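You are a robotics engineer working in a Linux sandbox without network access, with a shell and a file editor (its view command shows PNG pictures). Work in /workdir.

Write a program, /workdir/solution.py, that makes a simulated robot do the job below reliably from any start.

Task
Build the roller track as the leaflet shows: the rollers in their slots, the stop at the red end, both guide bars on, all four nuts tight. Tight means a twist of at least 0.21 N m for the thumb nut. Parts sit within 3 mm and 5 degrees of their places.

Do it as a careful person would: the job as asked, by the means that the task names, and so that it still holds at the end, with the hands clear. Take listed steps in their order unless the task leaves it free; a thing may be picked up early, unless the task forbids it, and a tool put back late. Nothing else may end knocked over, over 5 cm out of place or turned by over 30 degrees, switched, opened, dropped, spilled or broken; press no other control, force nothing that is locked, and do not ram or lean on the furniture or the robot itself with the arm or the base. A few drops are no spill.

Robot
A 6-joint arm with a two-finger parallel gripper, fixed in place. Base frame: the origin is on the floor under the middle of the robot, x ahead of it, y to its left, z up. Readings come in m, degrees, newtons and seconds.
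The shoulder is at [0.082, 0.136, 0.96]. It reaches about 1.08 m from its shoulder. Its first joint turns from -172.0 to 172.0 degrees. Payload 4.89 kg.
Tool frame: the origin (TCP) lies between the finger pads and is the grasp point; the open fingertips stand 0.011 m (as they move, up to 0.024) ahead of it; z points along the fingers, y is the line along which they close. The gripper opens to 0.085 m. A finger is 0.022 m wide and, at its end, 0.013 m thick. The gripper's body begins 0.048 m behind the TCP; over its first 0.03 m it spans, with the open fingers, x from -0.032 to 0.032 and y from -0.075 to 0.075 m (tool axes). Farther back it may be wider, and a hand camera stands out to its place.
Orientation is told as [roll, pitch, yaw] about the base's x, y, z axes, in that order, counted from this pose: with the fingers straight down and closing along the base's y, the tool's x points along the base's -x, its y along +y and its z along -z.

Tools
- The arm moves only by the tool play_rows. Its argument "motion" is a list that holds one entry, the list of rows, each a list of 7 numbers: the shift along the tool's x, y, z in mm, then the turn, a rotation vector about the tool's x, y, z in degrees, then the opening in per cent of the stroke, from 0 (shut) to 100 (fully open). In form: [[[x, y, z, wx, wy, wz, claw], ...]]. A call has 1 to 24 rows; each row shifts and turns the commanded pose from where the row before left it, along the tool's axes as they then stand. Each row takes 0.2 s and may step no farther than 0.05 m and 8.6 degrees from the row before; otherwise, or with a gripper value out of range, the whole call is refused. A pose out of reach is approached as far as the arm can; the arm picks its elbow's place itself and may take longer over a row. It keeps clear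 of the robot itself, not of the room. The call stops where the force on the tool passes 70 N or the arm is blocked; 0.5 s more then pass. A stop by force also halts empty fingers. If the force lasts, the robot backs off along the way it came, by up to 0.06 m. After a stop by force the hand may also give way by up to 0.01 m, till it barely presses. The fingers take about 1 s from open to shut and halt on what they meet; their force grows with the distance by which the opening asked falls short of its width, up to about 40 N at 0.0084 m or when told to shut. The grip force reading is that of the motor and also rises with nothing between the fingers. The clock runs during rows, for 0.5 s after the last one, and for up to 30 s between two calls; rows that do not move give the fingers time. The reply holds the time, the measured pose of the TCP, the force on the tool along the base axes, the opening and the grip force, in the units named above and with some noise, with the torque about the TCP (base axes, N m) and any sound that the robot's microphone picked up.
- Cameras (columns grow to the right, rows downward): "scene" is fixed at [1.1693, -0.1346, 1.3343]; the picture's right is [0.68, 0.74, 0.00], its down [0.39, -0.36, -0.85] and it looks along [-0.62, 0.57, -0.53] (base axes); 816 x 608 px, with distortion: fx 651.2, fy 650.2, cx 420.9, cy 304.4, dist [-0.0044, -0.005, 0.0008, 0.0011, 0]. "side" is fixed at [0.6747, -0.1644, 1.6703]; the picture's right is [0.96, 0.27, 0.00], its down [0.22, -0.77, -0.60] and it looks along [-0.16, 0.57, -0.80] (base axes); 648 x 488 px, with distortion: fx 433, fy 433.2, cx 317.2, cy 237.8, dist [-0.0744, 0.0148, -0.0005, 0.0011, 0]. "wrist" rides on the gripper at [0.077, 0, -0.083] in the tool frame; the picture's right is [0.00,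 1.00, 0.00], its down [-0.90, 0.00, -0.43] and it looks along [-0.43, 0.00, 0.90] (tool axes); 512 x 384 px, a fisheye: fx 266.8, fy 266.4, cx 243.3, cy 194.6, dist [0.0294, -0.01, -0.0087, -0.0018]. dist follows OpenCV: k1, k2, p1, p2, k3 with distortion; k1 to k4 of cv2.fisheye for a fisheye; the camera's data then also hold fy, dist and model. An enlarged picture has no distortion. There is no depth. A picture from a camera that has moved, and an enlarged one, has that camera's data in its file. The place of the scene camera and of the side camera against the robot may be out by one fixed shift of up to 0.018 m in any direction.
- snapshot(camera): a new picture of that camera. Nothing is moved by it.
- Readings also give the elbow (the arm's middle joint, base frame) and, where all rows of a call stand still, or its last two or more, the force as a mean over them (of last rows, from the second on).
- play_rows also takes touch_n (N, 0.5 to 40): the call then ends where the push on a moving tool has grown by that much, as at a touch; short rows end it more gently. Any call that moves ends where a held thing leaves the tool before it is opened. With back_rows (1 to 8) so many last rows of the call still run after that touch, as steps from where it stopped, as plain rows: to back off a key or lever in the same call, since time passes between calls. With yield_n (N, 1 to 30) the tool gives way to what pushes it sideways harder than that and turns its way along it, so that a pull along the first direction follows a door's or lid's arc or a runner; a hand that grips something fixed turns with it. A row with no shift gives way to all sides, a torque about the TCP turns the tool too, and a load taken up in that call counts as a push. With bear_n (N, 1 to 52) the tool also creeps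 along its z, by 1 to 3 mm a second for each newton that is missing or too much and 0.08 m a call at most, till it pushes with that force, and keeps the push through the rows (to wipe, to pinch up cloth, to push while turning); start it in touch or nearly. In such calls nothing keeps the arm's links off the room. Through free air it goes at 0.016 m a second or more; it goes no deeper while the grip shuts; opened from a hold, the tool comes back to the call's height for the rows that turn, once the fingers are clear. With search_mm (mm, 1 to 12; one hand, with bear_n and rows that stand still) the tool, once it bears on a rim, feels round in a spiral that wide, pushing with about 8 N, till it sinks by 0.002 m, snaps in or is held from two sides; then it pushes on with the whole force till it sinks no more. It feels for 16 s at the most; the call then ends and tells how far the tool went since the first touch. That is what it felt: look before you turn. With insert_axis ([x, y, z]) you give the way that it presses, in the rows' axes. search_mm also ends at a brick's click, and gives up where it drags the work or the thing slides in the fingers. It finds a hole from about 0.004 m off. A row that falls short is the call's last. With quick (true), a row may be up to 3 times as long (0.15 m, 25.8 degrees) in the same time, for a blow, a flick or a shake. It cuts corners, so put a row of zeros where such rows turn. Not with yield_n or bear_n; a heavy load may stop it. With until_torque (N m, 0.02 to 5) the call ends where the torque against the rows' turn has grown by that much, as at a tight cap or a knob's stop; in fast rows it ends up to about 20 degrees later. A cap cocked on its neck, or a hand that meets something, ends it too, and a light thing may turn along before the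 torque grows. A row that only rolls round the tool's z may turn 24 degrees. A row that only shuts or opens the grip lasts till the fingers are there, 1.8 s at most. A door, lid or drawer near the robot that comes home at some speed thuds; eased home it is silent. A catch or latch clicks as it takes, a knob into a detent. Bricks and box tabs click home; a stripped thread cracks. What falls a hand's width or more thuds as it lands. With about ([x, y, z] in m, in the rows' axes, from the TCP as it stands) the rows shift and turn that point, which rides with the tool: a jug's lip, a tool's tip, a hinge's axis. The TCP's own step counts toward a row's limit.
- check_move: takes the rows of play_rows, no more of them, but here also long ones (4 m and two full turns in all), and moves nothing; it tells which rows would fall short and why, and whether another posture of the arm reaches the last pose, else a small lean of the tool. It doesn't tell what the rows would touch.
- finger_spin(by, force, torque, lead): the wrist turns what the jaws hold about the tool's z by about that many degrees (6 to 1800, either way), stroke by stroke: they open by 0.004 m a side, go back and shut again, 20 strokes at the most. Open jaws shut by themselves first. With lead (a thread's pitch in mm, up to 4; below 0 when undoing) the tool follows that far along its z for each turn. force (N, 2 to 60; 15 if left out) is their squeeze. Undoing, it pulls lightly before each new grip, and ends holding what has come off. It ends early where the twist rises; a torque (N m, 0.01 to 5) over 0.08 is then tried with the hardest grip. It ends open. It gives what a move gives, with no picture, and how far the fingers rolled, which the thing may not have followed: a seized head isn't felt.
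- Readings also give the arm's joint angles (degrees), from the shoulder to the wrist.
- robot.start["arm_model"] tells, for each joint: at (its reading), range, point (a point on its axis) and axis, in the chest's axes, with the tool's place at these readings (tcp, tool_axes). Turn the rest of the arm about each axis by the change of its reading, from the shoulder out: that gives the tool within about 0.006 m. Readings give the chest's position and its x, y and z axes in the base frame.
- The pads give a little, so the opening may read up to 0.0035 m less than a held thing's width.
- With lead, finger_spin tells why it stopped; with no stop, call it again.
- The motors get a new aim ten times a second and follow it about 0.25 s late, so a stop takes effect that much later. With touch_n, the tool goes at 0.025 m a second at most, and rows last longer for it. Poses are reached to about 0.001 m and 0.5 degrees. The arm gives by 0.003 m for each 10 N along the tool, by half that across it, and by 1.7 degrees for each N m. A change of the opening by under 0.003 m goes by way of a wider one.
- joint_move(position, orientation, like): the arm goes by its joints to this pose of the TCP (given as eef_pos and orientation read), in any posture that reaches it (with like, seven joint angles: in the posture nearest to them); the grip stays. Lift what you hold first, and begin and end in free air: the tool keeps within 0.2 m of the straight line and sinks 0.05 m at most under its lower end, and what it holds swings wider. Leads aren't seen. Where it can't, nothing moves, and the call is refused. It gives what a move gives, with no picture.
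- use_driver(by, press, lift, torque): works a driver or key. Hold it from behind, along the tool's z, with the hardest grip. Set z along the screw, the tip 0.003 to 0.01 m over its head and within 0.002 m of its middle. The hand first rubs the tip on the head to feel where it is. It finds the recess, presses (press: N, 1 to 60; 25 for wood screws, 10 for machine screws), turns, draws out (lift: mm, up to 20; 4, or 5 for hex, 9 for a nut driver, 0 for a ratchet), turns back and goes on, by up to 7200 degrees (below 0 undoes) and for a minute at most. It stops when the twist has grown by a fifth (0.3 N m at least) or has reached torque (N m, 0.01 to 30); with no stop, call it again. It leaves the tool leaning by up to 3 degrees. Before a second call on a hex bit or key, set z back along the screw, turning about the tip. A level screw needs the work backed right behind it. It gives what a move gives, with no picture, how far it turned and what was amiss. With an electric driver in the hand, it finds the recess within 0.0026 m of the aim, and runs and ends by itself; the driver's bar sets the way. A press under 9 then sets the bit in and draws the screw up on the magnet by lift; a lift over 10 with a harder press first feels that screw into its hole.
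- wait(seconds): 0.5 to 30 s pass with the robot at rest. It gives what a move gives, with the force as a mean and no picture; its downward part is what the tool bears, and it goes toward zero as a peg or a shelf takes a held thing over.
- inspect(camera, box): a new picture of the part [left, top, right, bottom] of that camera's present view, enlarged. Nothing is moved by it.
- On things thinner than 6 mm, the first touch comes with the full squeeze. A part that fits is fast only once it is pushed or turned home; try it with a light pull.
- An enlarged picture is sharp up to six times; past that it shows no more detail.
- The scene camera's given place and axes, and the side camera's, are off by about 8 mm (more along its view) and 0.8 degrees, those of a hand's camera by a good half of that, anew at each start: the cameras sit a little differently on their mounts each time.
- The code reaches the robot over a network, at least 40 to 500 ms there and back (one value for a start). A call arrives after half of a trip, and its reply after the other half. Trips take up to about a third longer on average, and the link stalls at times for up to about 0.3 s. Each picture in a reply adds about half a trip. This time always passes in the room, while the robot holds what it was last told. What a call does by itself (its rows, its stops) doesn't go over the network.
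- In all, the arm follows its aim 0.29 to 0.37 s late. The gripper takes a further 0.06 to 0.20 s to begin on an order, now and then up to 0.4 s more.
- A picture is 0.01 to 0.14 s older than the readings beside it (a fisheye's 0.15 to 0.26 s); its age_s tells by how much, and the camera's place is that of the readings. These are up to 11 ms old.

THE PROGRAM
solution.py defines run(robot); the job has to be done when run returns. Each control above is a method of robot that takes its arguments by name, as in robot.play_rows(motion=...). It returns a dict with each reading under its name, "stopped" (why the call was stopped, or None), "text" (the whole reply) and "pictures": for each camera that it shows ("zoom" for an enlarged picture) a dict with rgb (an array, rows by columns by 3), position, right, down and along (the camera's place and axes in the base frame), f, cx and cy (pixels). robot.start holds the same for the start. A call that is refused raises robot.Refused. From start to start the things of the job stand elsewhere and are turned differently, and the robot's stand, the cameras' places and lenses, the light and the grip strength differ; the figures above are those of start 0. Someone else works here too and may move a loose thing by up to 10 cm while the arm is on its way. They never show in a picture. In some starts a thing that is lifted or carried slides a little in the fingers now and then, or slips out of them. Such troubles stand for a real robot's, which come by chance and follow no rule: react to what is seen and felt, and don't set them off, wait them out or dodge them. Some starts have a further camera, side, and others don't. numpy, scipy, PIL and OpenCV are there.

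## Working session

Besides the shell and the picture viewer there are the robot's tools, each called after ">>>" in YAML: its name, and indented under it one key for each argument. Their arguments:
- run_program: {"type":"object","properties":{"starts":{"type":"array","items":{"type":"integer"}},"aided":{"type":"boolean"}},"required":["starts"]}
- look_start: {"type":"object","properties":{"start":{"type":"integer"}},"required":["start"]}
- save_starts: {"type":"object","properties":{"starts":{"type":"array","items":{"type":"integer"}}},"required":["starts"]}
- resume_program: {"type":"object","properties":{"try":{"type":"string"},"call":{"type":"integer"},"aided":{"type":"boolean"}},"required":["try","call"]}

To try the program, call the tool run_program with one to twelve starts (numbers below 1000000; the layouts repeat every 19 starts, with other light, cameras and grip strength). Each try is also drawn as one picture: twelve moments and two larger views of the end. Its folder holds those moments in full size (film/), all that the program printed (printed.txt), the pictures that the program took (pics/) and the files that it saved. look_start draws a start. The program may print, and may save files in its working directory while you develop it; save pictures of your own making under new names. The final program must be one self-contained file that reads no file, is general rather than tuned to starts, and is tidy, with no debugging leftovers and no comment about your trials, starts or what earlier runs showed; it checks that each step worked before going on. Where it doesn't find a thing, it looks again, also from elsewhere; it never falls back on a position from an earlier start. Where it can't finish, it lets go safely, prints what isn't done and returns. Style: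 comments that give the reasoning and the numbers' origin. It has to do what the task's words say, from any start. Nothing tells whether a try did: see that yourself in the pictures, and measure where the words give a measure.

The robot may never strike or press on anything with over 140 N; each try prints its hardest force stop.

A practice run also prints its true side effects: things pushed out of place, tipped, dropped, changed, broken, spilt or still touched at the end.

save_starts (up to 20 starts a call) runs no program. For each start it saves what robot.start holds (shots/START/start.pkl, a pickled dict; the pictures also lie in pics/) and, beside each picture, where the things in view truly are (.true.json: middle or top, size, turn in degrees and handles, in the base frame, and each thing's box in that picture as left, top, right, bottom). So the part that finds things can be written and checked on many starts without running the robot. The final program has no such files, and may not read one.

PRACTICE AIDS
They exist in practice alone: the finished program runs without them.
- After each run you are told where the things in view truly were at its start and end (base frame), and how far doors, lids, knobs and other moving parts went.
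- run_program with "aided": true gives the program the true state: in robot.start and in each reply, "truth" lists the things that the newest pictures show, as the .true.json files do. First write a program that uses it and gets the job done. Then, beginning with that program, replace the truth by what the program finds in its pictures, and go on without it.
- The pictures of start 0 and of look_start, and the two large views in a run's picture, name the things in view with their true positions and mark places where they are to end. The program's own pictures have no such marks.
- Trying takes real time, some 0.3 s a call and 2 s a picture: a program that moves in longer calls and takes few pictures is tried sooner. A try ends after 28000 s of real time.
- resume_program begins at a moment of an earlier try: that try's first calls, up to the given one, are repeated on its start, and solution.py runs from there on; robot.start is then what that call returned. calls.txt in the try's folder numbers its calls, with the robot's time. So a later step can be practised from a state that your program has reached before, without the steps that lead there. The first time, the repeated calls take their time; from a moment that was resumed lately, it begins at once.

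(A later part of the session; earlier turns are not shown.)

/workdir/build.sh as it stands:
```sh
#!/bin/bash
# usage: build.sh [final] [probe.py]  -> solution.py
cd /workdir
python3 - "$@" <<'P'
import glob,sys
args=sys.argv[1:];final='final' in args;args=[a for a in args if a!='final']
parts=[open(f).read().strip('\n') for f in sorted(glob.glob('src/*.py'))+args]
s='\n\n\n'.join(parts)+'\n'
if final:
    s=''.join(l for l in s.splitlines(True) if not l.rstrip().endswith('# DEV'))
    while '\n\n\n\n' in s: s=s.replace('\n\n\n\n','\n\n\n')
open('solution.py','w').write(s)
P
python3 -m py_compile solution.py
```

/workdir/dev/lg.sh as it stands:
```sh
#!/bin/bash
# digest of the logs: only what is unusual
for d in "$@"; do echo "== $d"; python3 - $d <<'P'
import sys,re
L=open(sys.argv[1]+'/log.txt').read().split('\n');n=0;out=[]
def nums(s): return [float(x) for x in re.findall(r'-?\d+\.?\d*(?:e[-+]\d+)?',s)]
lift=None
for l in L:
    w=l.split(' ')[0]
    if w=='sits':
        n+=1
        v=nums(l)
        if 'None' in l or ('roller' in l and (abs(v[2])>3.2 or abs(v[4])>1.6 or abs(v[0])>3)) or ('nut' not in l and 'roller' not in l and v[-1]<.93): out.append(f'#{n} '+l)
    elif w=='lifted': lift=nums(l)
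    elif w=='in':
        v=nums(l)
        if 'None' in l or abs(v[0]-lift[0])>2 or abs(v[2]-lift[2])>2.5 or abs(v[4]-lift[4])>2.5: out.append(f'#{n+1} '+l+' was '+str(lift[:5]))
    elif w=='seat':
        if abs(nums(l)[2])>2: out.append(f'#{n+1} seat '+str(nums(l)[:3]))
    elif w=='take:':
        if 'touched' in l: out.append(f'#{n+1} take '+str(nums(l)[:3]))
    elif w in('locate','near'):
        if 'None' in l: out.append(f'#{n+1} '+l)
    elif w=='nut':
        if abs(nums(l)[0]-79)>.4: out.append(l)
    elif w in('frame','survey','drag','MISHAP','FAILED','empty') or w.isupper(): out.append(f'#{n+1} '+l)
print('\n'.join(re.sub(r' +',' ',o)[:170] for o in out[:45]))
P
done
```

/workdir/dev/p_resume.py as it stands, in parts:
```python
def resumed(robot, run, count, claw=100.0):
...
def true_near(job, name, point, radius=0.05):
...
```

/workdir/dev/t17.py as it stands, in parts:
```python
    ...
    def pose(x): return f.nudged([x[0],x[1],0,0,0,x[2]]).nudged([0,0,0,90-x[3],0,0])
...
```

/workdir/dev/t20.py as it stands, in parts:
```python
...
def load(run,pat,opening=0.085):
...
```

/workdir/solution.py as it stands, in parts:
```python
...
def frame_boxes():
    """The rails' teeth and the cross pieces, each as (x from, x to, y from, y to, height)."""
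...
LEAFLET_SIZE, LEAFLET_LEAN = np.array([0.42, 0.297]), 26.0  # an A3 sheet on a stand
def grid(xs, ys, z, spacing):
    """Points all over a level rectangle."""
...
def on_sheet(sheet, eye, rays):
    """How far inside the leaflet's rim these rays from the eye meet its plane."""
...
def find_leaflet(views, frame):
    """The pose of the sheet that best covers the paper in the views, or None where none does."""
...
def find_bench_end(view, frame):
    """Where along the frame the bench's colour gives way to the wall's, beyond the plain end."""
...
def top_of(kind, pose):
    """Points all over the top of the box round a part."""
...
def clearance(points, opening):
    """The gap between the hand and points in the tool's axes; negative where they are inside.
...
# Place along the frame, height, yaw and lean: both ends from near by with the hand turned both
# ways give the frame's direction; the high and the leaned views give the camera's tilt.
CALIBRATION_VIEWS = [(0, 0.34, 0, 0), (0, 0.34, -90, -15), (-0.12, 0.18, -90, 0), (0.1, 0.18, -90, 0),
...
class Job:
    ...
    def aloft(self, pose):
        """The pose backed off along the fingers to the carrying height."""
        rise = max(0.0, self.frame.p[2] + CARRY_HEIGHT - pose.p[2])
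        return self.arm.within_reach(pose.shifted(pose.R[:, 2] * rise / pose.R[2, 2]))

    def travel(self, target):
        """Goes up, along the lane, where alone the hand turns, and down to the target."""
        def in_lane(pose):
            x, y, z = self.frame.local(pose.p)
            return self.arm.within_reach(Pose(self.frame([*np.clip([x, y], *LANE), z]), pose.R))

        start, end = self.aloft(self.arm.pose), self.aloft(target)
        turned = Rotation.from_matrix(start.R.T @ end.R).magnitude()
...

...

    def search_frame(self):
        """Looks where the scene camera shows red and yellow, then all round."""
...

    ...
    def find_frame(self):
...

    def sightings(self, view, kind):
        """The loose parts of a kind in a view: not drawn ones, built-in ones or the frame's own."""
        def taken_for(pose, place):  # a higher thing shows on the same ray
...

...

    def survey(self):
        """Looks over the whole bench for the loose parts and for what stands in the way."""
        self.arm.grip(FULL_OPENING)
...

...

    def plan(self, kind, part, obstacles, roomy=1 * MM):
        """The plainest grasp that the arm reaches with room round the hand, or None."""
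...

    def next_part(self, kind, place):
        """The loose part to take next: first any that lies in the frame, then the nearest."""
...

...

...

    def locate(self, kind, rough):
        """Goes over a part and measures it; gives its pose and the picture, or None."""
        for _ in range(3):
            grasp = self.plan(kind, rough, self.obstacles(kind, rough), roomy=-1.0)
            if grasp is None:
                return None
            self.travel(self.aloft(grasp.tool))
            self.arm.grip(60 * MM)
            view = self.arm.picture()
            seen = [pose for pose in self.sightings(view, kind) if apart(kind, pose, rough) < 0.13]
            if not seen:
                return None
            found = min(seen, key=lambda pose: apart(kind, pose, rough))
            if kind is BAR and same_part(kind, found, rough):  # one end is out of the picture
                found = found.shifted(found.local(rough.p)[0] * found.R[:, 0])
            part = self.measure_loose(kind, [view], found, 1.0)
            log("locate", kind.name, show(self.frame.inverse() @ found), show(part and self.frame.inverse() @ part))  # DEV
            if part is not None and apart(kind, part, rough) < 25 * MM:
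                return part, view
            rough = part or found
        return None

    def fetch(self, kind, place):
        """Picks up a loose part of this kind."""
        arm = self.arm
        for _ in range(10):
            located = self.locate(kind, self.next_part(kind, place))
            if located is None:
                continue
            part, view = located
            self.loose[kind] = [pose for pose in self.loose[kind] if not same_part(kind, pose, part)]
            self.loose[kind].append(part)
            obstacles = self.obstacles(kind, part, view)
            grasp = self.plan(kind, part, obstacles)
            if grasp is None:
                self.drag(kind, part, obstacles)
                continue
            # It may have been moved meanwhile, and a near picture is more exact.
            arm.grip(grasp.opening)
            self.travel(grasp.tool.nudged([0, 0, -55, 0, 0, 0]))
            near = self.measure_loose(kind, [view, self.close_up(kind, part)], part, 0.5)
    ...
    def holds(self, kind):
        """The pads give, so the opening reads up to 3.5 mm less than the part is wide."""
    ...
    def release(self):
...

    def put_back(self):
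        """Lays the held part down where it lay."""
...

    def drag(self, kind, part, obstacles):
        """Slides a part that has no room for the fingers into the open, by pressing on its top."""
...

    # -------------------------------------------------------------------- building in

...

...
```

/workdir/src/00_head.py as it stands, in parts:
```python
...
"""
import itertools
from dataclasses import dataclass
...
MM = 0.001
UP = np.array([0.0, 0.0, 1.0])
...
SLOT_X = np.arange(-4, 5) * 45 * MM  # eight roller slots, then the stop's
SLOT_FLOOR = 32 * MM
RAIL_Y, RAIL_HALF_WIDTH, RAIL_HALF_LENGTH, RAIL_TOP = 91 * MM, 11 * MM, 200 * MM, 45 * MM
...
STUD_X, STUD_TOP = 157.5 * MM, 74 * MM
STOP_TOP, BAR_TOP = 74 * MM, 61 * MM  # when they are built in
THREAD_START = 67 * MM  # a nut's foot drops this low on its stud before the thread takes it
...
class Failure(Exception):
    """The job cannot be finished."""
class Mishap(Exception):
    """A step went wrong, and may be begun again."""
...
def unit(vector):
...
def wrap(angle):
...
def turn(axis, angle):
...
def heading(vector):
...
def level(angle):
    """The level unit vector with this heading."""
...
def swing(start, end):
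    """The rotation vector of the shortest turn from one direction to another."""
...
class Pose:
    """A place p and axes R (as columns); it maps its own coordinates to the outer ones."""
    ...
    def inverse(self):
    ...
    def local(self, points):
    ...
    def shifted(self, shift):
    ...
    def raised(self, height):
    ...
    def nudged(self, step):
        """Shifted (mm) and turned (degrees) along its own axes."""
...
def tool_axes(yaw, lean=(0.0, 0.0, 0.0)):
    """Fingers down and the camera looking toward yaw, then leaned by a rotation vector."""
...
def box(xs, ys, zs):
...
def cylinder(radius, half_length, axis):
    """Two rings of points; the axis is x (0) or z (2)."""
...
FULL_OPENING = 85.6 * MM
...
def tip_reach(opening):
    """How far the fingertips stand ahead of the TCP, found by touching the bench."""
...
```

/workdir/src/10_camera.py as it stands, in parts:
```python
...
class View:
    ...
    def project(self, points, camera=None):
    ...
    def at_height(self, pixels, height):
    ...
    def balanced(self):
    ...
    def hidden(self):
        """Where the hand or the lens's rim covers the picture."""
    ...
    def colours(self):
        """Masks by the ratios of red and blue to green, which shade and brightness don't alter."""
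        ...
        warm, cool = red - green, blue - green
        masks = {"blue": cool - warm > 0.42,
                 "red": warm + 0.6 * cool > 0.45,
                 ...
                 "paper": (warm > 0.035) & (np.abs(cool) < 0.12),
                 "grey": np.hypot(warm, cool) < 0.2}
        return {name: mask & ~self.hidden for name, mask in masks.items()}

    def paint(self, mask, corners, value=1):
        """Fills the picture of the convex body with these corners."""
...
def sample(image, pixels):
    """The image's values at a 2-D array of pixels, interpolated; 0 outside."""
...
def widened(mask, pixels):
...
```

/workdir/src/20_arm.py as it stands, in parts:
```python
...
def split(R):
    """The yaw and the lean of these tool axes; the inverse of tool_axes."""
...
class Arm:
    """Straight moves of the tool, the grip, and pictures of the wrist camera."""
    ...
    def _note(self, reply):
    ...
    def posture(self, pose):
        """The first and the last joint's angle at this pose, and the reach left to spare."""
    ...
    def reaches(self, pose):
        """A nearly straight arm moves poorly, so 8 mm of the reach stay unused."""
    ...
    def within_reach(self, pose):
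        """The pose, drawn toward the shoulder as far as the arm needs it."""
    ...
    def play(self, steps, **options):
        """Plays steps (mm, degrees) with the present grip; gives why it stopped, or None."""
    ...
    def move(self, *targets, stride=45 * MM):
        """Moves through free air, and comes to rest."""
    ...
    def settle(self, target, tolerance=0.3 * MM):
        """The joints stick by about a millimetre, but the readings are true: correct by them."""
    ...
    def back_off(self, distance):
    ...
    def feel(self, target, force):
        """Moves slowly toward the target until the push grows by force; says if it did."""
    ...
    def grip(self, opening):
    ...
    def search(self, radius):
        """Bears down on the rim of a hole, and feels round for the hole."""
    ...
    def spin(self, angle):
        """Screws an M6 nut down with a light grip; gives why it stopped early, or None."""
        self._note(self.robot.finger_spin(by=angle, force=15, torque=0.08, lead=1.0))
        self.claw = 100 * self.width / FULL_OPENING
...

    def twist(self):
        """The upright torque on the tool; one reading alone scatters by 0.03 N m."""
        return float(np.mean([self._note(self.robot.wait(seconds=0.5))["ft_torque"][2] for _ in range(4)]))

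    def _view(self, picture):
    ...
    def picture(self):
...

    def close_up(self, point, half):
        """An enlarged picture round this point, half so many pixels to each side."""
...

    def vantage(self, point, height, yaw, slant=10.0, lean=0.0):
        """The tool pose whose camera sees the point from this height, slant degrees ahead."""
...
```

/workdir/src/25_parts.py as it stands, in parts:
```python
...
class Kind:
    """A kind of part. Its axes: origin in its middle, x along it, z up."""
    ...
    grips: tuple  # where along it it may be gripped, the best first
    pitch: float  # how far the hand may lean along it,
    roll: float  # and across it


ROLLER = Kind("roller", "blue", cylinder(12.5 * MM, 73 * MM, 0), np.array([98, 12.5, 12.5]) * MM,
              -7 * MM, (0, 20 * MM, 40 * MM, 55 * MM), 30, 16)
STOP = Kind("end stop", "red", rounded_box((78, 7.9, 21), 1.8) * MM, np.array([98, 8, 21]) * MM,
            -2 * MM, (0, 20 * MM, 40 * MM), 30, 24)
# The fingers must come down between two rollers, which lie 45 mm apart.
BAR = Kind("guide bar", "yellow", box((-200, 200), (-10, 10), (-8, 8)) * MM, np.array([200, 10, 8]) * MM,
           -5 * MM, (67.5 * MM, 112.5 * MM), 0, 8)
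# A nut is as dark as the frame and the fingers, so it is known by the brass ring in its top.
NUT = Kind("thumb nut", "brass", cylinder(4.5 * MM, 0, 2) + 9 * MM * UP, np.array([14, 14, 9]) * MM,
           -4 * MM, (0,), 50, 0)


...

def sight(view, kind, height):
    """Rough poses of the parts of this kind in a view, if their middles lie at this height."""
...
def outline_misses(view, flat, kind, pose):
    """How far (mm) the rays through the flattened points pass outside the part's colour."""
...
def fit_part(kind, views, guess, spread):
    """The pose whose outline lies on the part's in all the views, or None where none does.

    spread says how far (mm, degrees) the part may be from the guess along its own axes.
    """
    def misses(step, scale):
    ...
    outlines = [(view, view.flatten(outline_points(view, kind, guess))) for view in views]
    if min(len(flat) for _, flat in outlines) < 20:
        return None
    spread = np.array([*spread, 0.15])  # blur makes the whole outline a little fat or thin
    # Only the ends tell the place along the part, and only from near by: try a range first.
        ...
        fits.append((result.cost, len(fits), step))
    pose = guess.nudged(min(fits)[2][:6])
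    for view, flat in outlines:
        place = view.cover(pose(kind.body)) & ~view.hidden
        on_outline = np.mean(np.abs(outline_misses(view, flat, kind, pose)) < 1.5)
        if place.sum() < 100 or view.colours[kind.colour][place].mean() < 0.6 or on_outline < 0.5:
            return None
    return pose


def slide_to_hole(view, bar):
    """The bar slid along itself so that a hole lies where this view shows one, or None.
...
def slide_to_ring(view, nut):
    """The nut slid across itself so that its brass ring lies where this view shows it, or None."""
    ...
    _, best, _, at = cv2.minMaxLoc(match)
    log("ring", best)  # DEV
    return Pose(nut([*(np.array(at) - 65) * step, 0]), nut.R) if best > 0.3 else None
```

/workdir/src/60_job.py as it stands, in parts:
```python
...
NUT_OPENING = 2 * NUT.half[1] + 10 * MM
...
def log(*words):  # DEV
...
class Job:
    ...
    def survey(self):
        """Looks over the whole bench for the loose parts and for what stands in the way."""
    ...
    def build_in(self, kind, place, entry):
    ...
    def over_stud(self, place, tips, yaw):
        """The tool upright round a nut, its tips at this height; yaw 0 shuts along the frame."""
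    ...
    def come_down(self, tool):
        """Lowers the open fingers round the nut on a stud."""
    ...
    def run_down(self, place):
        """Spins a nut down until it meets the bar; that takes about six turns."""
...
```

>>> resume_program:
  try: "020_start5"
  call: 348
  aided: true

```text
start 5: the program ran to its end; ended at 1799 s after 662 calls; force stops 0; side effects: none; picture: runs/023_start5/film.png
truly, at the start (base frame, m): track roller middle [0.039, 0.694, 0.752], turned 126.0 degrees; track roller middle [0.09, 0.596, 0.766], turned -45.0 degrees; track roller middle [0.129, 0.557, 0.766], turned -45.0 degrees; track roller middle [0.169, 0.517, 0.766], turned -45.0 degrees; track roller middle [0.573, 0.134, 0.766], turned -53.0 degrees; track roller middle [0.607, 0.089, 0.766], turned -53.0 degrees; track roller middle [0.641, 0.045, 0.766], turned -53.0 degrees; track roller middle [0.674, 0.0, 0.766], turned -53.0 degrees; end stop middle [0.273, 0.806, 0.761], turned 167.0 degrees; guide bar middle [0.449, 0.553, 0.748], turned -44.0 degrees; guide bar middle [0.421, 0.462, 0.748], turned -45.0 degrees; thumb nut middle [0.708, 0.3, 0.749], turned -27.0 degrees; thumb nut middle [0.728, 0.183, 0.749], turned -90.0 degrees; thumb nut middle [0.632, 0.37, 0.749], turned -68.0 degrees; thumb nut middle [0.777, 0.248, 0.749], turned -88.0 degrees; roller holder middle [0.109, 0.576, 0.755], turned -45.0 degrees
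truly, at the end (base frame, m): track roller middle [0.445, 0.24, 0.776], turned 135.0 degrees; track roller middle [0.286, 0.4, 0.776], turned -45.0 degrees; track roller middle [0.253, 0.431, 0.776], turned -45.0 degrees; track roller middle [0.222, 0.462, 0.776], turned -45.0 degrees; track roller middle [0.317, 0.368, 0.776], turned -45.0 degrees; track roller middle [0.349, 0.336, 0.776], turned -45.0 degrees; track roller middle [0.381, 0.303, 0.776], turned -45.0 degrees; track roller middle [0.413, 0.272, 0.776], turned -45.0 degrees; end stop middle [0.477, 0.209, 0.793], turned 135.0 degrees; guide bar middle [0.285, 0.272, 0.793], turned -45.0 degrees; guide bar middle [0.414, 0.4, 0.793], turned -45.0 degrees; thumb nut middle [0.526, 0.289, 0.81], turned 10.0 degrees; thumb nut middle [0.728, 0.183, 0.749], turned -90.0 degrees; thumb nut middle [0.397, 0.16, 0.81], turned -105.0 degrees; thumb nut middle [0.777, 0.248, 0.749], turned -88.0 degrees; roller holder middle [0.624, 0.067, 0.755], turned -53.0 degrees
```

```bash
cd /workdir && grep -v "^ring\|^locate\|^near\|^take\|^lifted\|^in hand\|450.0 None" runs/023_start5/log.txt | awk '/^turn/{printf "%s %s w%s n%s | ", $2,$3,$4,$8; next}{print}' | cut -c1-620
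```

```text
survey [1, 0, 0, 4] end -0.54 [-79.6 350.1 133.5] [64.   0.  -4.8]
empty 0.0
entry [ 0.42  0.6  11.2 ]
seat [ 0.64  0.39 -0.5 ] [ 0.1  1.5 -0.2] [-0.02 -0.02  0.02] touched
sits nut [-0.6 -0.3  0. ] [0. 0. 0.]
spin [0.44 0.6  0.23] -79.6 315.0 the twist at the wrist rose to the torque asked for [([158.0, -91.0, 70.0], -67.0, 0)]
26 0.03 w27.6 n-71.0, | 22 0.02 w27.6 n-75.0, | 18 0.06 w27.6 n-79.0, | 14 0.09 w27.6 n-82.0, | 10 0.09 w27.6 n-86.0, | 6 0.06 w27.6 n-89.0, | 2 0.08 w28.1 n-90.0, | -2 0.02 w28.1 n-91.0, | -6 0.03 w27.5 n-91.0, | -10 0.01 w27.5 n-91.0, | -14 0.06 w27.2 n-91.0, | -18 0.02 w27.0 n-93.0, | -22 0.1 w27.2 n-96.0, | -26 0.2 w27.2 n-99.0, | -30 0.11 w27.2 n-103.0, | nut top 78.81
26 0.13 w27.5 n-103.0, | 22 0.14 w27.5 n-104.0, | 18 0.09 w28.0 n-104.0, | 14 0.03 w28.0 n-104.0, | 10 -0.1 w27.6 n-104.0, | 6 -0.08 w27.6 n-104.0, | 2 -0.05 w27.2 n-104.0, | -2 0.14 w27.2 n-104.0, | -6 0.16 w27.5 n-105.0, | -10 0.1 w27.5 n-105.0, | -14 0.05 w27.9 n-105.0, | -18 0.03 w27.9 n-106.0, | -22 -0.02 w27.1 n-106.0, | -26 -0.04 w27.3 n-105.0, | -30 -0.02 w26.6 n-105.0, | nut top 79.01
entry [ 0.4   0.13 12.1 ]
seat [-0.16  0.41  0.2 ] [ 4.1 -0.2 -0.2] [ 0.   -0.05  0.04] touched
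sits nut [-0.5  0.1  0. ] [0. 0. 0.]
spin [0.41 0.33 0.13] -74.6 305.0 the twist at the wrist rose to the torque asked for [([158.0, 92.0, 70.0], 49.0, 0)]
-64 0.03 w27.7 n45.0, | -68 0.05 w27.7 n41.0, | -72 0.06 w27.7 n37.0, | -76 0.08 w27.7 n33.0, | -80 0.08 w27.7 n29.0, | -84 0.12 w27.1 n25.0, | -88 0.11 w27.8 n21.0, | -92 0.12 w27.8 n18.0, | -96 0.1 w27.8 n17.0, | -100 0.13 w27.9 n17.0, | -104 0.06 w27.9 n17.0, | -108 0.09 w27.6 n16.0, | -112 -0.01 w27.6 n17.0, | -116 0.01 w27.1 n17.0, | -120 0.12 w27.1 n16.0, | nut top 78.91
-64 0.18 w27.1 n14.0, | -68 0.15 w27.6 n13.0, | -72 0.1 w27.6 n12.0, | -76 0.11 w28.1 n12.0, | -80 0.03 w28.1 n12.0, | -84 0.01 w27.7 n12.0, | -88 -0.06 w27.7 n12.0, | -92 0.04 w27.1 n12.0, | -96 0.18 w27.1 n11.0, | -100 0.17 w27.5 n11.0, | -104 0.12 w27.5 n10.0, | -108 0.06 w28.1 n10.0, | -112 0.06 w28.1 n10.0, | -116 -0.01 w27.7 n10.0, | -120 -0.06 w27.7 n10.0, | nut top 79.11
```

```bash
cd /workdir && cat > dev/p_t2.py <<'E'
def true_nut(self, place):
    return true_near(self, "thumb nut", place.p)
Job.true_nut = true_nut
def run(robot):
    job = resumed(robot, "020_start5", 11)
    arm = job.arm
    job.survey()
    for k, speed in ((12, 0.4), (11, 1.0), (13, 3.0), (14, 0)):
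        place = job.places[k][1]
        job.build_in(NUT, place, 11 * MM)
        log("START", speed, job.true_nut(place))
        job.run_down(place)
        tool = job.over_stud(place, BAR_TOP + 3 * MM, 45 * np.sign(job.frame.local(place.p)[1]) + 30)
        job.come_down(tool)
        for limit in (0.1, 0.15, 0.2, 0.25, 0.3, 0.35, 0.4, 0.5, 0.6):
            start = split(arm.pose.R)[0]
            if speed:
                arm.grip(0.0)
                base = arm.twist()
                for _ in range(int(np.ceil(1.2 / speed))):
                    stopped = arm.play([[0, 0, 0, 0, 0, speed]] * min(24, int(30 / speed)), until_torque=limit)
                    if stopped: break
                after = arm.reply["ft_torque"][2]
                turned = wrap(start - split(arm.pose.R)[0])
                arm.grip(NUT_OPENING)
                log("until", limit, base, bool(stopped), round(turned), after, job.true_nut(place)[0][1])
            else:
                r = arm._note(robot.finger_spin(by=40, force=15, torque=limit, lead=1.0))
                arm.claw = 100 * arm.width / FULL_OPENING
                log("until", limit, r["fingers rolled"], (r["stopped"] or "")[:30], job.true_nut(place)[0][1])
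            arm.move(tool)
        arm.back_off(30 * MM)
E
./build.sh dev/p_resume.py dev/p_t2.py
```

```text
(no output)
```

>>> resume_program:
  try: "020_start5"
  call: 348
  aided: true

```text
start 5: the program ran to its end; ended at 2448 s after 616 calls; force stops 0; side effects: none; picture: runs/024_start5/film.png
truly, at the start (base frame, m): track roller middle [0.039, 0.694, 0.752], turned 126.0 degrees; track roller middle [0.09, 0.596, 0.766], turned -45.0 degrees; track roller middle [0.129, 0.557, 0.766], turned -45.0 degrees; track roller middle [0.169, 0.517, 0.766], turned -45.0 degrees; track roller middle [0.573, 0.134, 0.766], turned -53.0 degrees; track roller middle [0.607, 0.089, 0.766], turned -53.0 degrees; track roller middle [0.641, 0.045, 0.766], turned -53.0 degrees; track roller middle [0.674, 0.0, 0.766], turned -53.0 degrees; end stop middle [0.273, 0.806, 0.761], turned 167.0 degrees; guide bar middle [0.449, 0.553, 0.748], turned -44.0 degrees; guide bar middle [0.421, 0.462, 0.748], turned -45.0 degrees; thumb nut middle [0.708, 0.3, 0.749], turned -27.0 degrees; thumb nut middle [0.728, 0.183, 0.749], turned -90.0 degrees; thumb nut middle [0.632, 0.37, 0.749], turned -68.0 degrees; thumb nut middle [0.777, 0.248, 0.749], turned -88.0 degrees; roller holder middle [0.109, 0.576, 0.755], turned -45.0 degrees
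truly, at the end (base frame, m): track roller middle [0.445, 0.24, 0.776], turned 135.0 degrees; track roller middle [0.286, 0.4, 0.776], turned -45.0 degrees; track roller middle [0.253, 0.431, 0.776], turned -45.0 degrees; track roller middle [0.222, 0.462, 0.776], turned -45.0 degrees; track roller middle [0.317, 0.368, 0.776], turned -45.0 degrees; track roller middle [0.349, 0.336, 0.776], turned -45.0 degrees; track roller middle [0.381, 0.303, 0.776], turned -45.0 degrees; track roller middle [0.413, 0.272, 0.776], turned -45.0 degrees; end stop middle [0.477, 0.209, 0.793], turned 135.0 degrees; guide bar middle [0.285, 0.272, 0.793], turned -45.0 degrees; guide bar middle [0.414, 0.4, 0.793], turned -45.0 degrees; thumb nut middle [0.526, 0.289, 0.81], turned -140.0 degrees; thumb nut middle [0.303, 0.512, 0.81], turned -125.0 degrees; thumb nut middle [0.397, 0.16, 0.81], turned -78.0 degrees; thumb nut middle [0.174, 0.383, 0.81], turned -124.0 degrees; roller holder middle [0.109, 0.576, 0.755], turned -45.0 degrees
```

```bash
cd /workdir && grep  "^START\|^until\|^spin\|FORCE" runs/024_start5/log.txt | grep -v "450.0 None" | cut -c1-150
```

```text
START 0.4 [([158.0, -91.0, 76.0], -37.0, 0)]
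spin [ 0.44  0.32 -0.07] -79.1 315.0 the twist at the wrist rose to the torque asked for [([158.0, -91.0, 70.0], -36.0, 0)]
until 0.1 0.02 True 9 -0.03 -45.0
until 0.15 -0.0 True 4 0.02 -49.0
until 0.2 -0.04 True 4 -0.02 -51.0
until 0.25 -0.06 True 7 -0.07 -53.0
until 0.3 -0.02 False 28 0.23 -69.0
until 0.35 0.07 True 0 -0.11 -69.0
until 0.4 0.09 False 28 0.19 -72.0
until 0.5 0.16 False 29 0.2 -75.0
until 0.6 0.01 False 29 -0.03 -78.0
START 1.0 [([158.0, 92.0, 76.0], -102.0, 0)]
spin [ 0.97  0.47 -0.77] -75.6 305.0 the twist at the wrist rose to the torque asked for [([158.0, 92.0, 70.0], -100.0, 0)]
until 0.1 -0.0 True 4 -0.08 -104.0
until 0.15 0.0 True 7 -0.07 -111.0
until 0.2 -0.03 True 6 -0.16 -114.0
until 0.25 -0.03 True 12 -0.05 -119.0
until 0.3 -0.02 True 18 -0.21 -123.0
until 0.35 0.02 False 48 0.16 -136.0
until 0.4 -0.02 True 2 -0.11 -136.0
until 0.5 -0.04 True 6 -0.14 -137.0
until 0.6 -0.05 False 47 0.26 -140.0
START 3.0 [([-157.0, 92.0, 76.0], -89.0, 0)]
spin [ 0.18 -0.58 -1.37] 44.8 351.0 the twist at the wrist rose to the torque asked for [([-157.0, 92.0, 70.0], -91.0, 0)]
until 0.1 0.01 True 2 -0.1 -93.0
until 0.15 -0.01 True 7 -0.15 -100.0
until 0.2 0.07 True 9 -0.13 -110.0
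until 0.25 -0.05 True 4 -0.25 -110.0
until 0.3 -0.03 True 5 -0.26 -111.0
until 0.35 -0.04 True 10 -0.3 -114.0
until 0.4 -0.02 True 14 -0.23 -118.0
until 0.5 -0.0 True 22 -0.15 -123.0
until 0.6 0.02 False 29 0.26 -125.0
START 0 [([-157.0, -91.0, 76.0], -88.0, 0)]
spin [ 0.28 -0.09 -0.47] 44.4 343.0 the twist at the wrist rose to the torque asked for [([-157.0, -91.0, 70.0], -91.0, 0)]
until 0.1 0.0 the twist at the wrist rose to -94.0
until 0.15 0.0 the twist at the wrist rose to -105.0
until 0.2 8.0 the twist at the wrist rose to -116.0
until 0.25 0.0 the twist at the wrist rose to -116.0
until 0.3 8.0 the twist at the wrist rose to -119.0
until 0.35 0.0 the twist at the wrist rose to -120.0
until 0.4 40.0  -123.0
until 0.5 40.0  -123.0
until 0.6 40.0  -124.0
```

```bash
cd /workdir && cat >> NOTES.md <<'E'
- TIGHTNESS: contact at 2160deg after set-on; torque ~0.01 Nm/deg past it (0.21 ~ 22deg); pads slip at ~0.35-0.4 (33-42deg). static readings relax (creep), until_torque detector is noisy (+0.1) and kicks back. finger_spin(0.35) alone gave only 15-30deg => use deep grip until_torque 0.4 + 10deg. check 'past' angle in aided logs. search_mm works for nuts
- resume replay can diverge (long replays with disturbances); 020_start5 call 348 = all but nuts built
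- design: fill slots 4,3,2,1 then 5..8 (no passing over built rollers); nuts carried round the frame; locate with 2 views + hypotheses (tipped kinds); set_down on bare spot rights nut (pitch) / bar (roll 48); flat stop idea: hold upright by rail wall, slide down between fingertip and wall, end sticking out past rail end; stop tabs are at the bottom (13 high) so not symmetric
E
python3 - <<'E'
import re
def edit(p,pairs):
    s=open(p).read()
    for a,b in pairs:
        assert s.count(a)==1,(p,a)
        s=s.replace(a,b)
    open(p,'w').write(s)

edit('src/10_camera.py',[
('''        masks = {"blue"''','''        light, grey = self.balanced.mean(axis=2), np.hypot(warm, cool) < 0.2
        bench = np.percentile(light[grey & ~self.hidden], 60) if np.any(grey & ~self.hidden) else 0.0
        masks = {"blue"'''),
('''                 "grey": np.hypot(warm, cool) < 0.2}''','''                 "grey": grey, "bare": grey & (light > 0.65 * bench),
                 "black": (np.hypot(warm, cool) < 0.35) & (light < 0.45 * bench)}'''),
])

edit('src/25_parts.py',[
('''    pitch: float  # how far the hand may lean along it,
    roll: float  # and across it
''','''    pitch: float  # how far the hand may lean along it,
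    roll: float  # and across it
    entry: float = 0.0  # how far above its place it is still clear of the frame
'''),
('''(0, 20 * MM, 40 * MM, 55 * MM), 30, 16)''','''(0, 20 * MM, 40 * MM, 55 * MM), 30, 16, 25 * MM)'''),
('''(0, 20 * MM, 40 * MM), 30, 24)''','''(0, 20 * MM, 40 * MM), 30, 24, 17 * MM)'''),
('''(67.5 * MM, 112.5 * MM), 0, 8)''','''(67.5 * MM, 112.5 * MM), 0, 8, 33 * MM)'''),
('''           -4 * MM, (0,), 50, 0)
''','''           -4 * MM, (0,), 50, 0, 11 * MM)
# A part that has fallen may lie on its side. Its axes then still have z up.
TIPPED = {STOP: Kind("end stop", "red", STOP.body[:, [0, 2, 1]], STOP.half[[0, 2, 1]], 1 * MM, (0,), 0, 0),
          BAR: Kind("guide bar", "yellow", BAR.body[:, [0, 2, 1]], BAR.half[[0, 2, 1]],
                    3 * MM, (0, 40 * MM, 80 * MM), 0, 0),
          NUT: Kind("thumb nut", "black", cylinder(13.3 * MM, 9 * MM, 0), NUT.half[::-1], -5 * MM, (0,), 15, 0)}
'''),
('''def sight(view, kind, height):''','''def black_spots(view, height, known):
    """Black things of a nut's size at this height, outside the mask of the known ones."""
    labels, count = ndimage.label(ndimage.binary_opening(view.colours["black"] & ~known, iterations=2))
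    found = []
    for label in range(1, count + 1):
        points = view.at_height(np.argwhere(labels == label)[:, ::-1], height)
        deviation = np.linalg.svd(points - points.mean(axis=0), compute_uv=False) / np.sqrt(len(points))
        if 3.5 * MM < deviation[1] and deviation[0] < 13 * MM:  # a nut gives 5 to 10 mm
            found.append(Pose(points.mean(axis=0), np.eye(3)))
    return found


def sight(view, kind, height):'''),
('''    """The pose whose outline lies on the part's in all the views, or None where none does.

    spread says how far (mm, degrees) the part may be from the guess along its own axes.
    """''','''    """The pose whose outline lies best on the part's in all the views, and its mean miss (mm).

    spread says how far (mm, degrees) the part may be from the guess along its own axes.
    Where no pose fits, it gives None for the pose.
    """'''),
('''    if min(len(flat) for _, flat in outlines) < 20:
        return None
''','''    if min(len(flat) for _, flat in outlines) < 20:
        return None, np.inf
'''),
('''    pose = guess.nudged(min(fits)[2][:6])
    for view, flat in outlines:
        place = view.cover(pose(kind.body)) & ~view.hidden
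        on_outline = np.mean(np.abs(outline_misses(view, flat, kind, pose)) < 1.5)
        if place.sum() < 100 or view.colours[kind.colour][place].mean() < 0.6 or on_outline < 0.5:
            return None
    return pose
''','''    pose, misfit = guess.nudged(min(fits)[2][:6]), 0.0
    for view, flat in outlines:
        place = view.cover(pose(kind.body)) & ~view.hidden
        miss = np.abs(outline_misses(view, flat, kind, pose))
        if place.sum() < 100 or view.colours[kind.colour][place].mean() < 0.6 or np.median(miss) > 1.5:
            return None, np.inf
        misfit += np.minimum(miss, 2.0).mean() / len(outlines)
    return pose, misfit
'''),
('''    log("ring", best)  # DEV
    return Pose(nut([*(np.array(at) - 65) * step, 0]), nut.R) if best > 0.3 else None''','''    nut = Pose(nut([*(np.array(at) - 65) * step, 0]), nut.R)
    top = view.project(nut(NUT.body * [2, 2, 1]))[None]  # the yellow of a bar is not ringed in grey
    log("ring", best, float(sample(view.colours["grey"] * 1.0, top).mean()))  # DEV
    return nut if best > 0.3 and sample(view.colours["grey"] * 1.0, top).mean() > 0.5 else None


def measure(kind, views, guess, spread):
    """The pose of a part that is known to lie near the guess, or None."""
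    if kind is NUT:
        return slide_to_ring(views[-1], guess)
    part, _ = fit_part(kind, views, guess, spread)
    return slide_to_hole(views[-1], part) if kind is BAR and part is not None else part


def on_ray(view, pose, height):
    """The level pose at this height that shows at the same spot of the view."""
    return Pose(view.at_height(view.project(pose.p), height), turn(UP, heading(pose.R[:, 0])))


def upright_nut(views, rough, bench):
    """The nut whose ring both views show, at the height where their rays meet, or None."""
    rays = []
    for view in views:
        seen = [nut for nut in sight(view, NUT, rough.p[2]) if np.linalg.norm(nut.p - rough.p) < 35 * MM]
        nut = seen and slide_to_ring(view, min(seen, key=lambda nut: np.linalg.norm(nut.p - rough.p)))
        if not nut:
            return None
        rays.append(unit(nut(NUT.half[2] * UP) - view.camera.p))
    baseline = views[1].camera.p - views[0].camera.p
    distance = np.linalg.lstsq(np.column_stack([rays[0], -rays[1]]), baseline, rcond=None)[0][0]
    if views[0].camera.p[2] + distance * rays[0][2] < bench + 2 * NUT.half[2] + 3.5 * MM:
        distance = (bench + 2 * NUT.half[2] - views[0].camera.p[2]) / rays[0][2]
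    return Pose(views[0].camera.p + distance * rays[0] - NUT.half[2] * UP, rough.R)


def study(kind, views, rough, bench):
    """How a loose part lies, from two views: its kind as it lies and its pose, or None.

    It is tried upright and on its side, on the bench and on top of other things.
    """
    if kind is NUT:
        nut = upright_nut(views, rough, bench)
        if nut is not None:
            return kind, nut
        trials = [(TIPPED[kind], rise, yaw) for rise in (0, 0.04) for yaw in (0, 45, 90, 135)]
    else:
        trials = [(lying, rise, 0) for rise in (8 * MM * (kind is ROLLER), 0.025, 0.045)
                  for lying in (kind, TIPPED.get(kind)) if lying]
    best, least = None, 1.0
    for lying, rise, yaw in trials:
        guess = on_ray(views[0], rough, bench + lying.half[2] + rise).nudged([0, 0, 0, 0, 0, yaw])
        roll = 0.01 if kind in (ROLLER, NUT) else 3
        part, misfit = fit_part(lying, views, guess, [8, 5, 8, roll, 4, 25 if kind is NUT else 5])
        log("  trial", lying is kind, rise, yaw, misfit)  # DEV
        if misfit < least:
            best, least = (lying, part), misfit
        if least < 0.3 and kind is not NUT:  # the outline is no sharper than that
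            break
    if best is not None and best[1].p[2] < bench + best[0].half[2] + 2.5 * MM:
        return best[0], on_ray(views[0], best[1], bench + best[0].half[2])
    return best


def squared(kind, held):
    """A part's pose in the tool's axes once the flat pads have centred and straightened it."""
    side = np.array([0.0, np.sign(held.R[1, 1]), 0.0])
    R = held.R if kind is NUT else turn(swing(held.R[:, 1], side), 1.0) @ held.R
    return Pose(held.p * [1, 0, 1], R)


def apart(kind, one, other):
    """How far two sightings are apart; a long part may be seen only in part."""
    along, across, _ = np.abs(one.local(other.p))
    return np.hypot(max(0.0, along - 0.5 * kind.half[0] * (kind is BAR)), across)


def same_part(kind, one, other):
    along, across, _ = np.abs(one.local(other.p))
    return along < 1.2 * kind.half[0] and across < 1.6 * kind.half[1:].max()'''),
])

edit('src/20_arm.py',[
('''    def twist(self):
        """The upright torque on the tool; one reading alone scatters by 0.03 N m."""
        return float(np.mean([self._note(self.robot.wait(seconds=0.5))["ft_torque"][2] for _ in range(4)]))
''','''    def turn_until(self, angle, torque):
        """Turns clockwise at 10 degrees a second; says if the twist reached this torque."""
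        twist = np.mean([self.robot.wait(seconds=0.5)["ft_torque"][2] for _ in range(4)])  # it is noisy
        stopped = self.play([[0, 0, 0, 0, 0, 2]] * (angle // 2), until_torque=max(0.1, float(torque - twist)))
        return "torque" in (stopped or "")
'''),
('''        """Screws an M6 nut down with a light grip; gives why it stopped early, or None."""
        self._note(self.robot.finger_spin(by=angle, force=15, torque=0.08, lead=1.0))''','''        """Spins an M6 nut with a light grip; gives why it stopped early, or None."""
        self._note(self.robot.finger_spin(by=angle, force=15, torque=0.08, lead=1.0))'''),
])
E
cat > src/50_bench.py <<'E'
# ---------------------------------------------------------------------------- knowing the bench

CARRY_HEIGHT = 0.15  # of the TCP over the bench: a held part clears the nuts on their studs
LANE = np.array([[-0.3, -0.1], [0.45, 0.09]])  # over the frame, clear of the leaflet and the wall
# Place along the frame, height, yaw and lean: both ends from near by with the hand turned both
# ways give the frame's direction; the high and the leaned views give the camera's tilt.
CALIBRATION_VIEWS = [(0, 0.34, 0, 0), (0, 0.34, -90, -15), (-0.12, 0.18, -90, 0), (0.1, 0.18, -90, 0),
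                     (0.1, 0.24, 0, -15), (-0.1, 0.24, 0, -15),
                     (-0.1, 0.18, 90, 0), (0.12, 0.18, 90, 0), (0, 0.34, 90, -15)]
# The spots that a survey looks at, and the hand's yaw there.
STATIONS = [(0.40, 0.0, -45), (0.30, 0.28, -15), (0.0, 0.2, 0), (-0.30, 0.28, 25), (-0.40, 0.0, 45), (0, -0.02, 0)]


def log(*words):  # DEV
    with open("log.txt", "a") as file:  # DEV
        print(*[np.round(w, 2) if isinstance(w, (float, np.ndarray)) else w for w in words], file=file)  # DEV


def show(pose):  # DEV
    return "None" if pose is None else f"{np.round(pose.p / MM, 1).tolist()} {np.round(Rotation.from_matrix(pose.R).as_euler('xyz', degrees=True), 1).tolist()}".replace(",", "")  # DEV


@dataclass
class Load:
    kind: Kind
    held: Pose  # its pose in the tool's axes


class Explorer:
    """Moves the hand about the bench, and finds the frame, the parts and what is in the way."""

    def __init__(self, robot):
        self.robot, self.arm = robot, Arm(robot)
        self.frame = self.leaflet = self.bench_end = None
        self.views = []  # those of the last survey
        self.loose = {}  # for each kind, the rough poses of the parts not yet built in
        self.built = []  # (kind, place)
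        self.bumps = np.zeros((0, 3))  # where the fingers met something that was not seen
        self.load = None  # what is in the hand

    def place(self, x, y, z, yaw):
        return Pose(self.frame([x, y, z]), self.frame.R @ turn(UP, yaw))

    def aloft(self, pose):
        """The pose backed off along the fingers to the carrying height."""
        rise = max(0.0, self.frame.p[2] + CARRY_HEIGHT - pose.p[2])
        return self.arm.within_reach(pose.shifted(pose.R[:, 2] * rise / pose.R[2, 2]))

    def into_lane(self, pose):
        """The way from a pose to the lane."""
        x, y, z = self.frame.local(pose.p)
        way = [np.clip([x, y], *LANE)]
        if self.load is not None and self.load.kind is NUT:  # it could fall between the rollers
            beyond = np.sign(x) * max(abs(way[0][0]), RAIL_HALF_LENGTH + 25 * MM)
            way = [(way[0][0], 0.125)] if y > 0 else [(beyond, y), (beyond, 0.125)]
        return [self.arm.within_reach(Pose(self.frame([*spot, z]), pose.R)) for spot in way]

    def travel(self, target):
        """Goes up, along the lane, where alone the hand turns, and down to the target."""
        start, end = self.aloft(self.arm.pose), self.aloft(target)
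        turned = Rotation.from_matrix(start.R.T @ end.R).magnitude()
        nearby = np.linalg.norm(end.p - start.p) < 0.09 and turned < 0.3
        way = [] if nearby else self.into_lane(start) + self.into_lane(end)[::-1]
        self.arm.move(start, *way, end, target)

    def viewpoint(self, point, height, yaw, slant):
        """Whence the camera sees a point in the frame's axes; yaw 0 looks across the frame."""
        pose = self.arm.vantage(self.frame(point), height, heading(self.frame.R[:, 1]) + yaw, slant)
        return self.arm.within_reach(pose)

    def look_at(self, point, height, yaw, slant):
        self.travel(self.viewpoint(point, height, yaw, slant))
        return self.arm.picture()

@@FRAME@@
    def sightings(self, view, kind, closely=False):
        """The loose parts of a kind in a view: not drawn ones, built-in ones or the frame's own."""
        def taken_for(pose, place):  # a higher thing shows on the same ray
            aside = np.abs(place.local(on_ray(view, pose, place.p[2]).p)[:2])
            parallel = kind is NUT or abs(pose.R[:, 0] @ place.R[:, 0]) > 0.99
            return parallel and np.all(aside < kind.half[:2] + [0, 2 * MM])

        fixed = [place for other, place in self.built if other is kind]
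        if kind is STOP:
            fixed.append(self.place(SLOT_X[-1], 0, SLOT_FLOOR / 2, 90))
        found = sight(view, kind, self.frame.p[2] + (20 * MM if kind is ROLLER else kind.half[2]))
        if kind is NUT and closely:  # on its side a nut shows no ring
            spots = black_spots(view, self.frame.p[2] + kind.half[2], self.frame_cover(view))
            found += [spot for spot in spots if not any(same_part(kind, spot, nut) for nut in found)]
        found = [pose for pose in found if not any(taken_for(pose, place) for place in fixed)
                 and np.linalg.norm(pose.p - self.arm.shoulder) < 1.2]
        if self.leaflet is None:
            return found
        return [pose for pose in found
                if on_sheet(self.leaflet, view.camera.p, unit(pose.p - view.camera.p)[None]) < 0]

    def frame_cover(self, view):
        mask = np.zeros(view.hidden.shape, np.uint8)
        rails = [(-RAIL_HALF_LENGTH, RAIL_HALF_LENGTH, y - RAIL_HALF_WIDTH, y + RAIL_HALF_WIDTH, RAIL_TOP)
                 for y in (-RAIL_Y, RAIL_Y)]
        for face in rails + frame_boxes()[1]:
            view.paint(mask, self.frame(box(face[:2], face[2:4], (0, face[4]))))
        return widened(mask, 2)

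    def survey(self):
        """Looks over the whole bench for the loose parts and for what stands in the way."""
        self.arm.grip(FULL_OPENING)
        self.views = [self.look_at([x, y, 0], 0.36, yaw, 22) for x, y, yaw in STATIONS]
        self.leaflet = find_leaflet(self.views[1:4], self.frame)
        self.bench_end = find_bench_end(self.views[4], self.frame)
        self.bumps = np.zeros((0, 3))
        for kind in (ROLLER, STOP, BAR, NUT):
            found = [(np.linalg.norm(pose.p - view.camera.p), pose)
                     for view in self.views for pose in self.sightings(view, kind)]
            self.loose[kind] = []
            for _, pose in sorted(found, key=lambda entry: entry[0]):  # the nearest view is best
                if not any(same_part(kind, pose, other) for other in self.loose[kind]):
                    self.loose[kind].append(pose)
        log("survey", [len(v) for v in self.loose.values()], "end", self.bench_end, self.leaflet and show(self.frame.inverse() @ self.leaflet))  # DEV

    def close_search(self, kind):
        """Goes over the bench from near by, the middle first, and gives what may be such a part."""
        spots = box(np.arange(-0.44, 0.7, 0.22), (-0.1, 0.12, 0.32), (0,))
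        for spot in sorted(spots, key=lambda spot: np.linalg.norm(spot - [0.1, 0.1, 0])):
            obstacles = self.fixtures()
            for height, yaw in itertools.product((0.26, 0.36), (0, -60, 60)):
                pose = self.viewpoint(spot, height, yaw, 10)
                if self.arm.reaches(pose) and clearance(pose.local(obstacles), FULL_OPENING) > 25 * MM:
                    self.arm.grip(FULL_OPENING)
                    self.travel(pose)
                    seen = self.sightings(self.arm.picture(), kind, closely=True)
                    yield from (part for part in seen if np.linalg.norm(part.p - self.frame(spot)) < 0.2)
                    break

    def candidates(self, kind, place):
        """Where a part of this kind may lie: the known places, then what further looks show."""
        def rank(pose):  # what lies in the frame is in the way; the outer bar makes room
            x, y, _ = np.abs(self.frame.local(pose.p))
            if x < RAIL_HALF_LENGTH + 20 * MM and y < RAIL_Y + RAIL_HALF_WIDTH:
                return -1.0
            return -y if kind is BAR else np.linalg.norm(pose.p - place.p)

        for look in range(3):
            if look:
                self.survey()
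            while self.loose[kind]:
                yield self.loose[kind].pop(int(np.argmin([rank(pose) for pose in self.loose[kind]])))
            if look:
                yield from self.close_search(kind)

    def fixtures(self):
        """Points on top of the frame and what is built in, and on the wall and the leaflet."""
        teeth, crosses = frame_boxes()
        points = [self.frame(grid(face[:2], face[2:4], face[4], 4 * MM)) for face in teeth + crosses]
        points += [self.frame(box((-STUD_X, STUD_X), (-RAIL_Y, RAIL_Y), (STUD_TOP,))), self.bumps]
        points += [top_of(*entry) for entry in self.built]
        wall = grid((0, 0.4), (-0.3, 0.6), self.bench_end - 12 * MM, 10 * MM)  # it is 15 mm behind
        points.append(self.frame(wall[:, ::-1]))
        if self.leaflet is not None:
            points.append(self.leaflet(grid(*np.outer(LEAFLET_SIZE / 2, (-1, 1)), 0, 10 * MM)))
        return np.vstack(points)

    def obstacles(self, kind, part, view=None):
        """Points on top of all that stands round a part; with a view, also of the loose parts."""
        points = [self.fixtures()]
        if view is not None:
            known = np.zeros(view.hidden.shape, np.uint8)
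            for other, pose in [(kind, part), *self.built]:
                view.paint(known, pose(other.body * 1.05))
            for other in (ROLLER, STOP, BAR):
                mask = ndimage.binary_erosion(view.colours[other.colour]) & ~widened(known, 4)
                pixels = np.argwhere(mask[::3, ::3])[:, ::-1] * 3
                middle = part.p[2] if kind is other is ROLLER else self.frame.p[2] + other.half[2]
                points.append(view.at_height(pixels, middle) + other.half[2] * UP)
            points += [nut(NUT.body * [3, 3, 1]) for nut in self.sightings(view, NUT)
                       if not same_part(NUT, nut, on_ray(view, part, nut.p[2]))]
        points = np.vstack(points)
        return points[np.linalg.norm(points[:, :2] - part.p[:2], axis=1) < 0.25]

    def is_bare(self, points):
        """Whether the last survey showed nothing but the bench at these points."""
        shown = np.zeros(len(points), bool)
        for view in self.views:
            shown |= sample(view.colours["bare"] * 1.0, view.project(points)[None])[0] > 0.9
        return shown.all()
E
python3 - <<'E'
s=open('/workdir/src/60_job.py').read()
frame=s[s.index('    def search_frame(self)'):s.index('    def sightings(self')]
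p='/workdir/src/50_bench.py';t=open(p).read().replace('@@FRAME@@\n',frame);open(p,'w').write(t)
drag=s[s.index('    def drag(self'):s.index('    # -------------------------------------------------------------------- building in')]
plan=s[s.index('    def plan(self'):s.index('    def next_part')]
take=s[s.index('    def close_up(self'):s.index('    def put_back')]
open('/workdir/dev/old_60.py','w').write(s)
open('/workdir/src/55_pick.py','w').write('''# ---------------------------------------------------------------------------- picking up

class Picker(Explorer):
    """Picks up loose parts, and sets them down again."""

'''+plan+'''    def locate(self, kind, rough):
        """Goes over a part; gives its kind as it lies, its pose and a picture, or None."""
        arm = self.arm
        for _ in range(3):
            grasp = self.plan(kind, rough, self.obstacles(kind, rough), roomy=-1.0)
            if grasp is None:
                return None
            self.travel(self.aloft(grasp.tool))
            arm.grip(60 * MM)
            view = arm.picture()
            seen = self.sightings(view, kind, closely=True)
            found = min(seen, key=lambda pose: apart(kind, pose, rough), default=None)
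            if found is None or apart(kind, found, rough) > 0.13:  # it may be 0.1 m from where it was
                return None
            if kind is BAR and same_part(kind, found, rough):  # one end is out of the picture
                found = found.shifted(found.local(rough.p)[0] * found.R[:, 0])
            rough, moved = found, apart(kind, found, rough) > 25 * MM
            if moved:
                continue
            # A second picture from the side where there is room tells its height.
            side = np.sign(arm.pose.local(self.frame.p)[1])
            arm.move(arm.within_reach(arm.pose.nudged([0, 70 * side, 0, 0, 0, 0])))
            lying, part = study(kind, [view, arm.picture()], found, self.frame.p[2]) or (None, None)
            log("locate", kind.name, lying is kind, show(self.frame.inverse() @ found), show(part and self.frame.inverse() @ part))  # DEV
            if part is None or any(np.linalg.norm(part.p - place.p) < 8 * MM for _, place in self.built):
                return None
            return lying, lying is BAR and slide_to_hole(view, part) or part, view
        return None

    def pick(self, kind, part, view):
        """Picks up a part, or makes room round it; says if the hand holds it."""
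        arm, obstacles = self.arm, self.obstacles(kind, part, view)
        grasp = self.plan(kind, part, obstacles)
        if grasp is None:
            self.drag(kind, part, obstacles)
            return False
        # It may have been moved meanwhile, and a near picture is more exact.
        arm.grip(grasp.opening)
        self.travel(grasp.tool.nudged([0, 0, -55, 0, 0, 0]))
        near = measure(kind, [view, self.close_up(kind, part)], part, [3, 3, 0.5, 0.01, 0.5, 3])
        log("near", show(near and self.frame.inverse() @ near), "grasp", show(part.inverse() @ grasp.tool), grasp.opening / MM)  # DEV
        if near is None or apart(kind, near, part) > 6 * MM:
            return False
        if not self.take(kind, near @ part.inverse() @ grasp.tool, grasp.opening):
            return False
        self.load = Load(kind, squared(kind, arm.pose.inverse() @ near))
        arm.back_off(55 * MM)
        log("lifted", show(self.load.held), arm.width / MM, arm.reply["finger_force"])  # DEV
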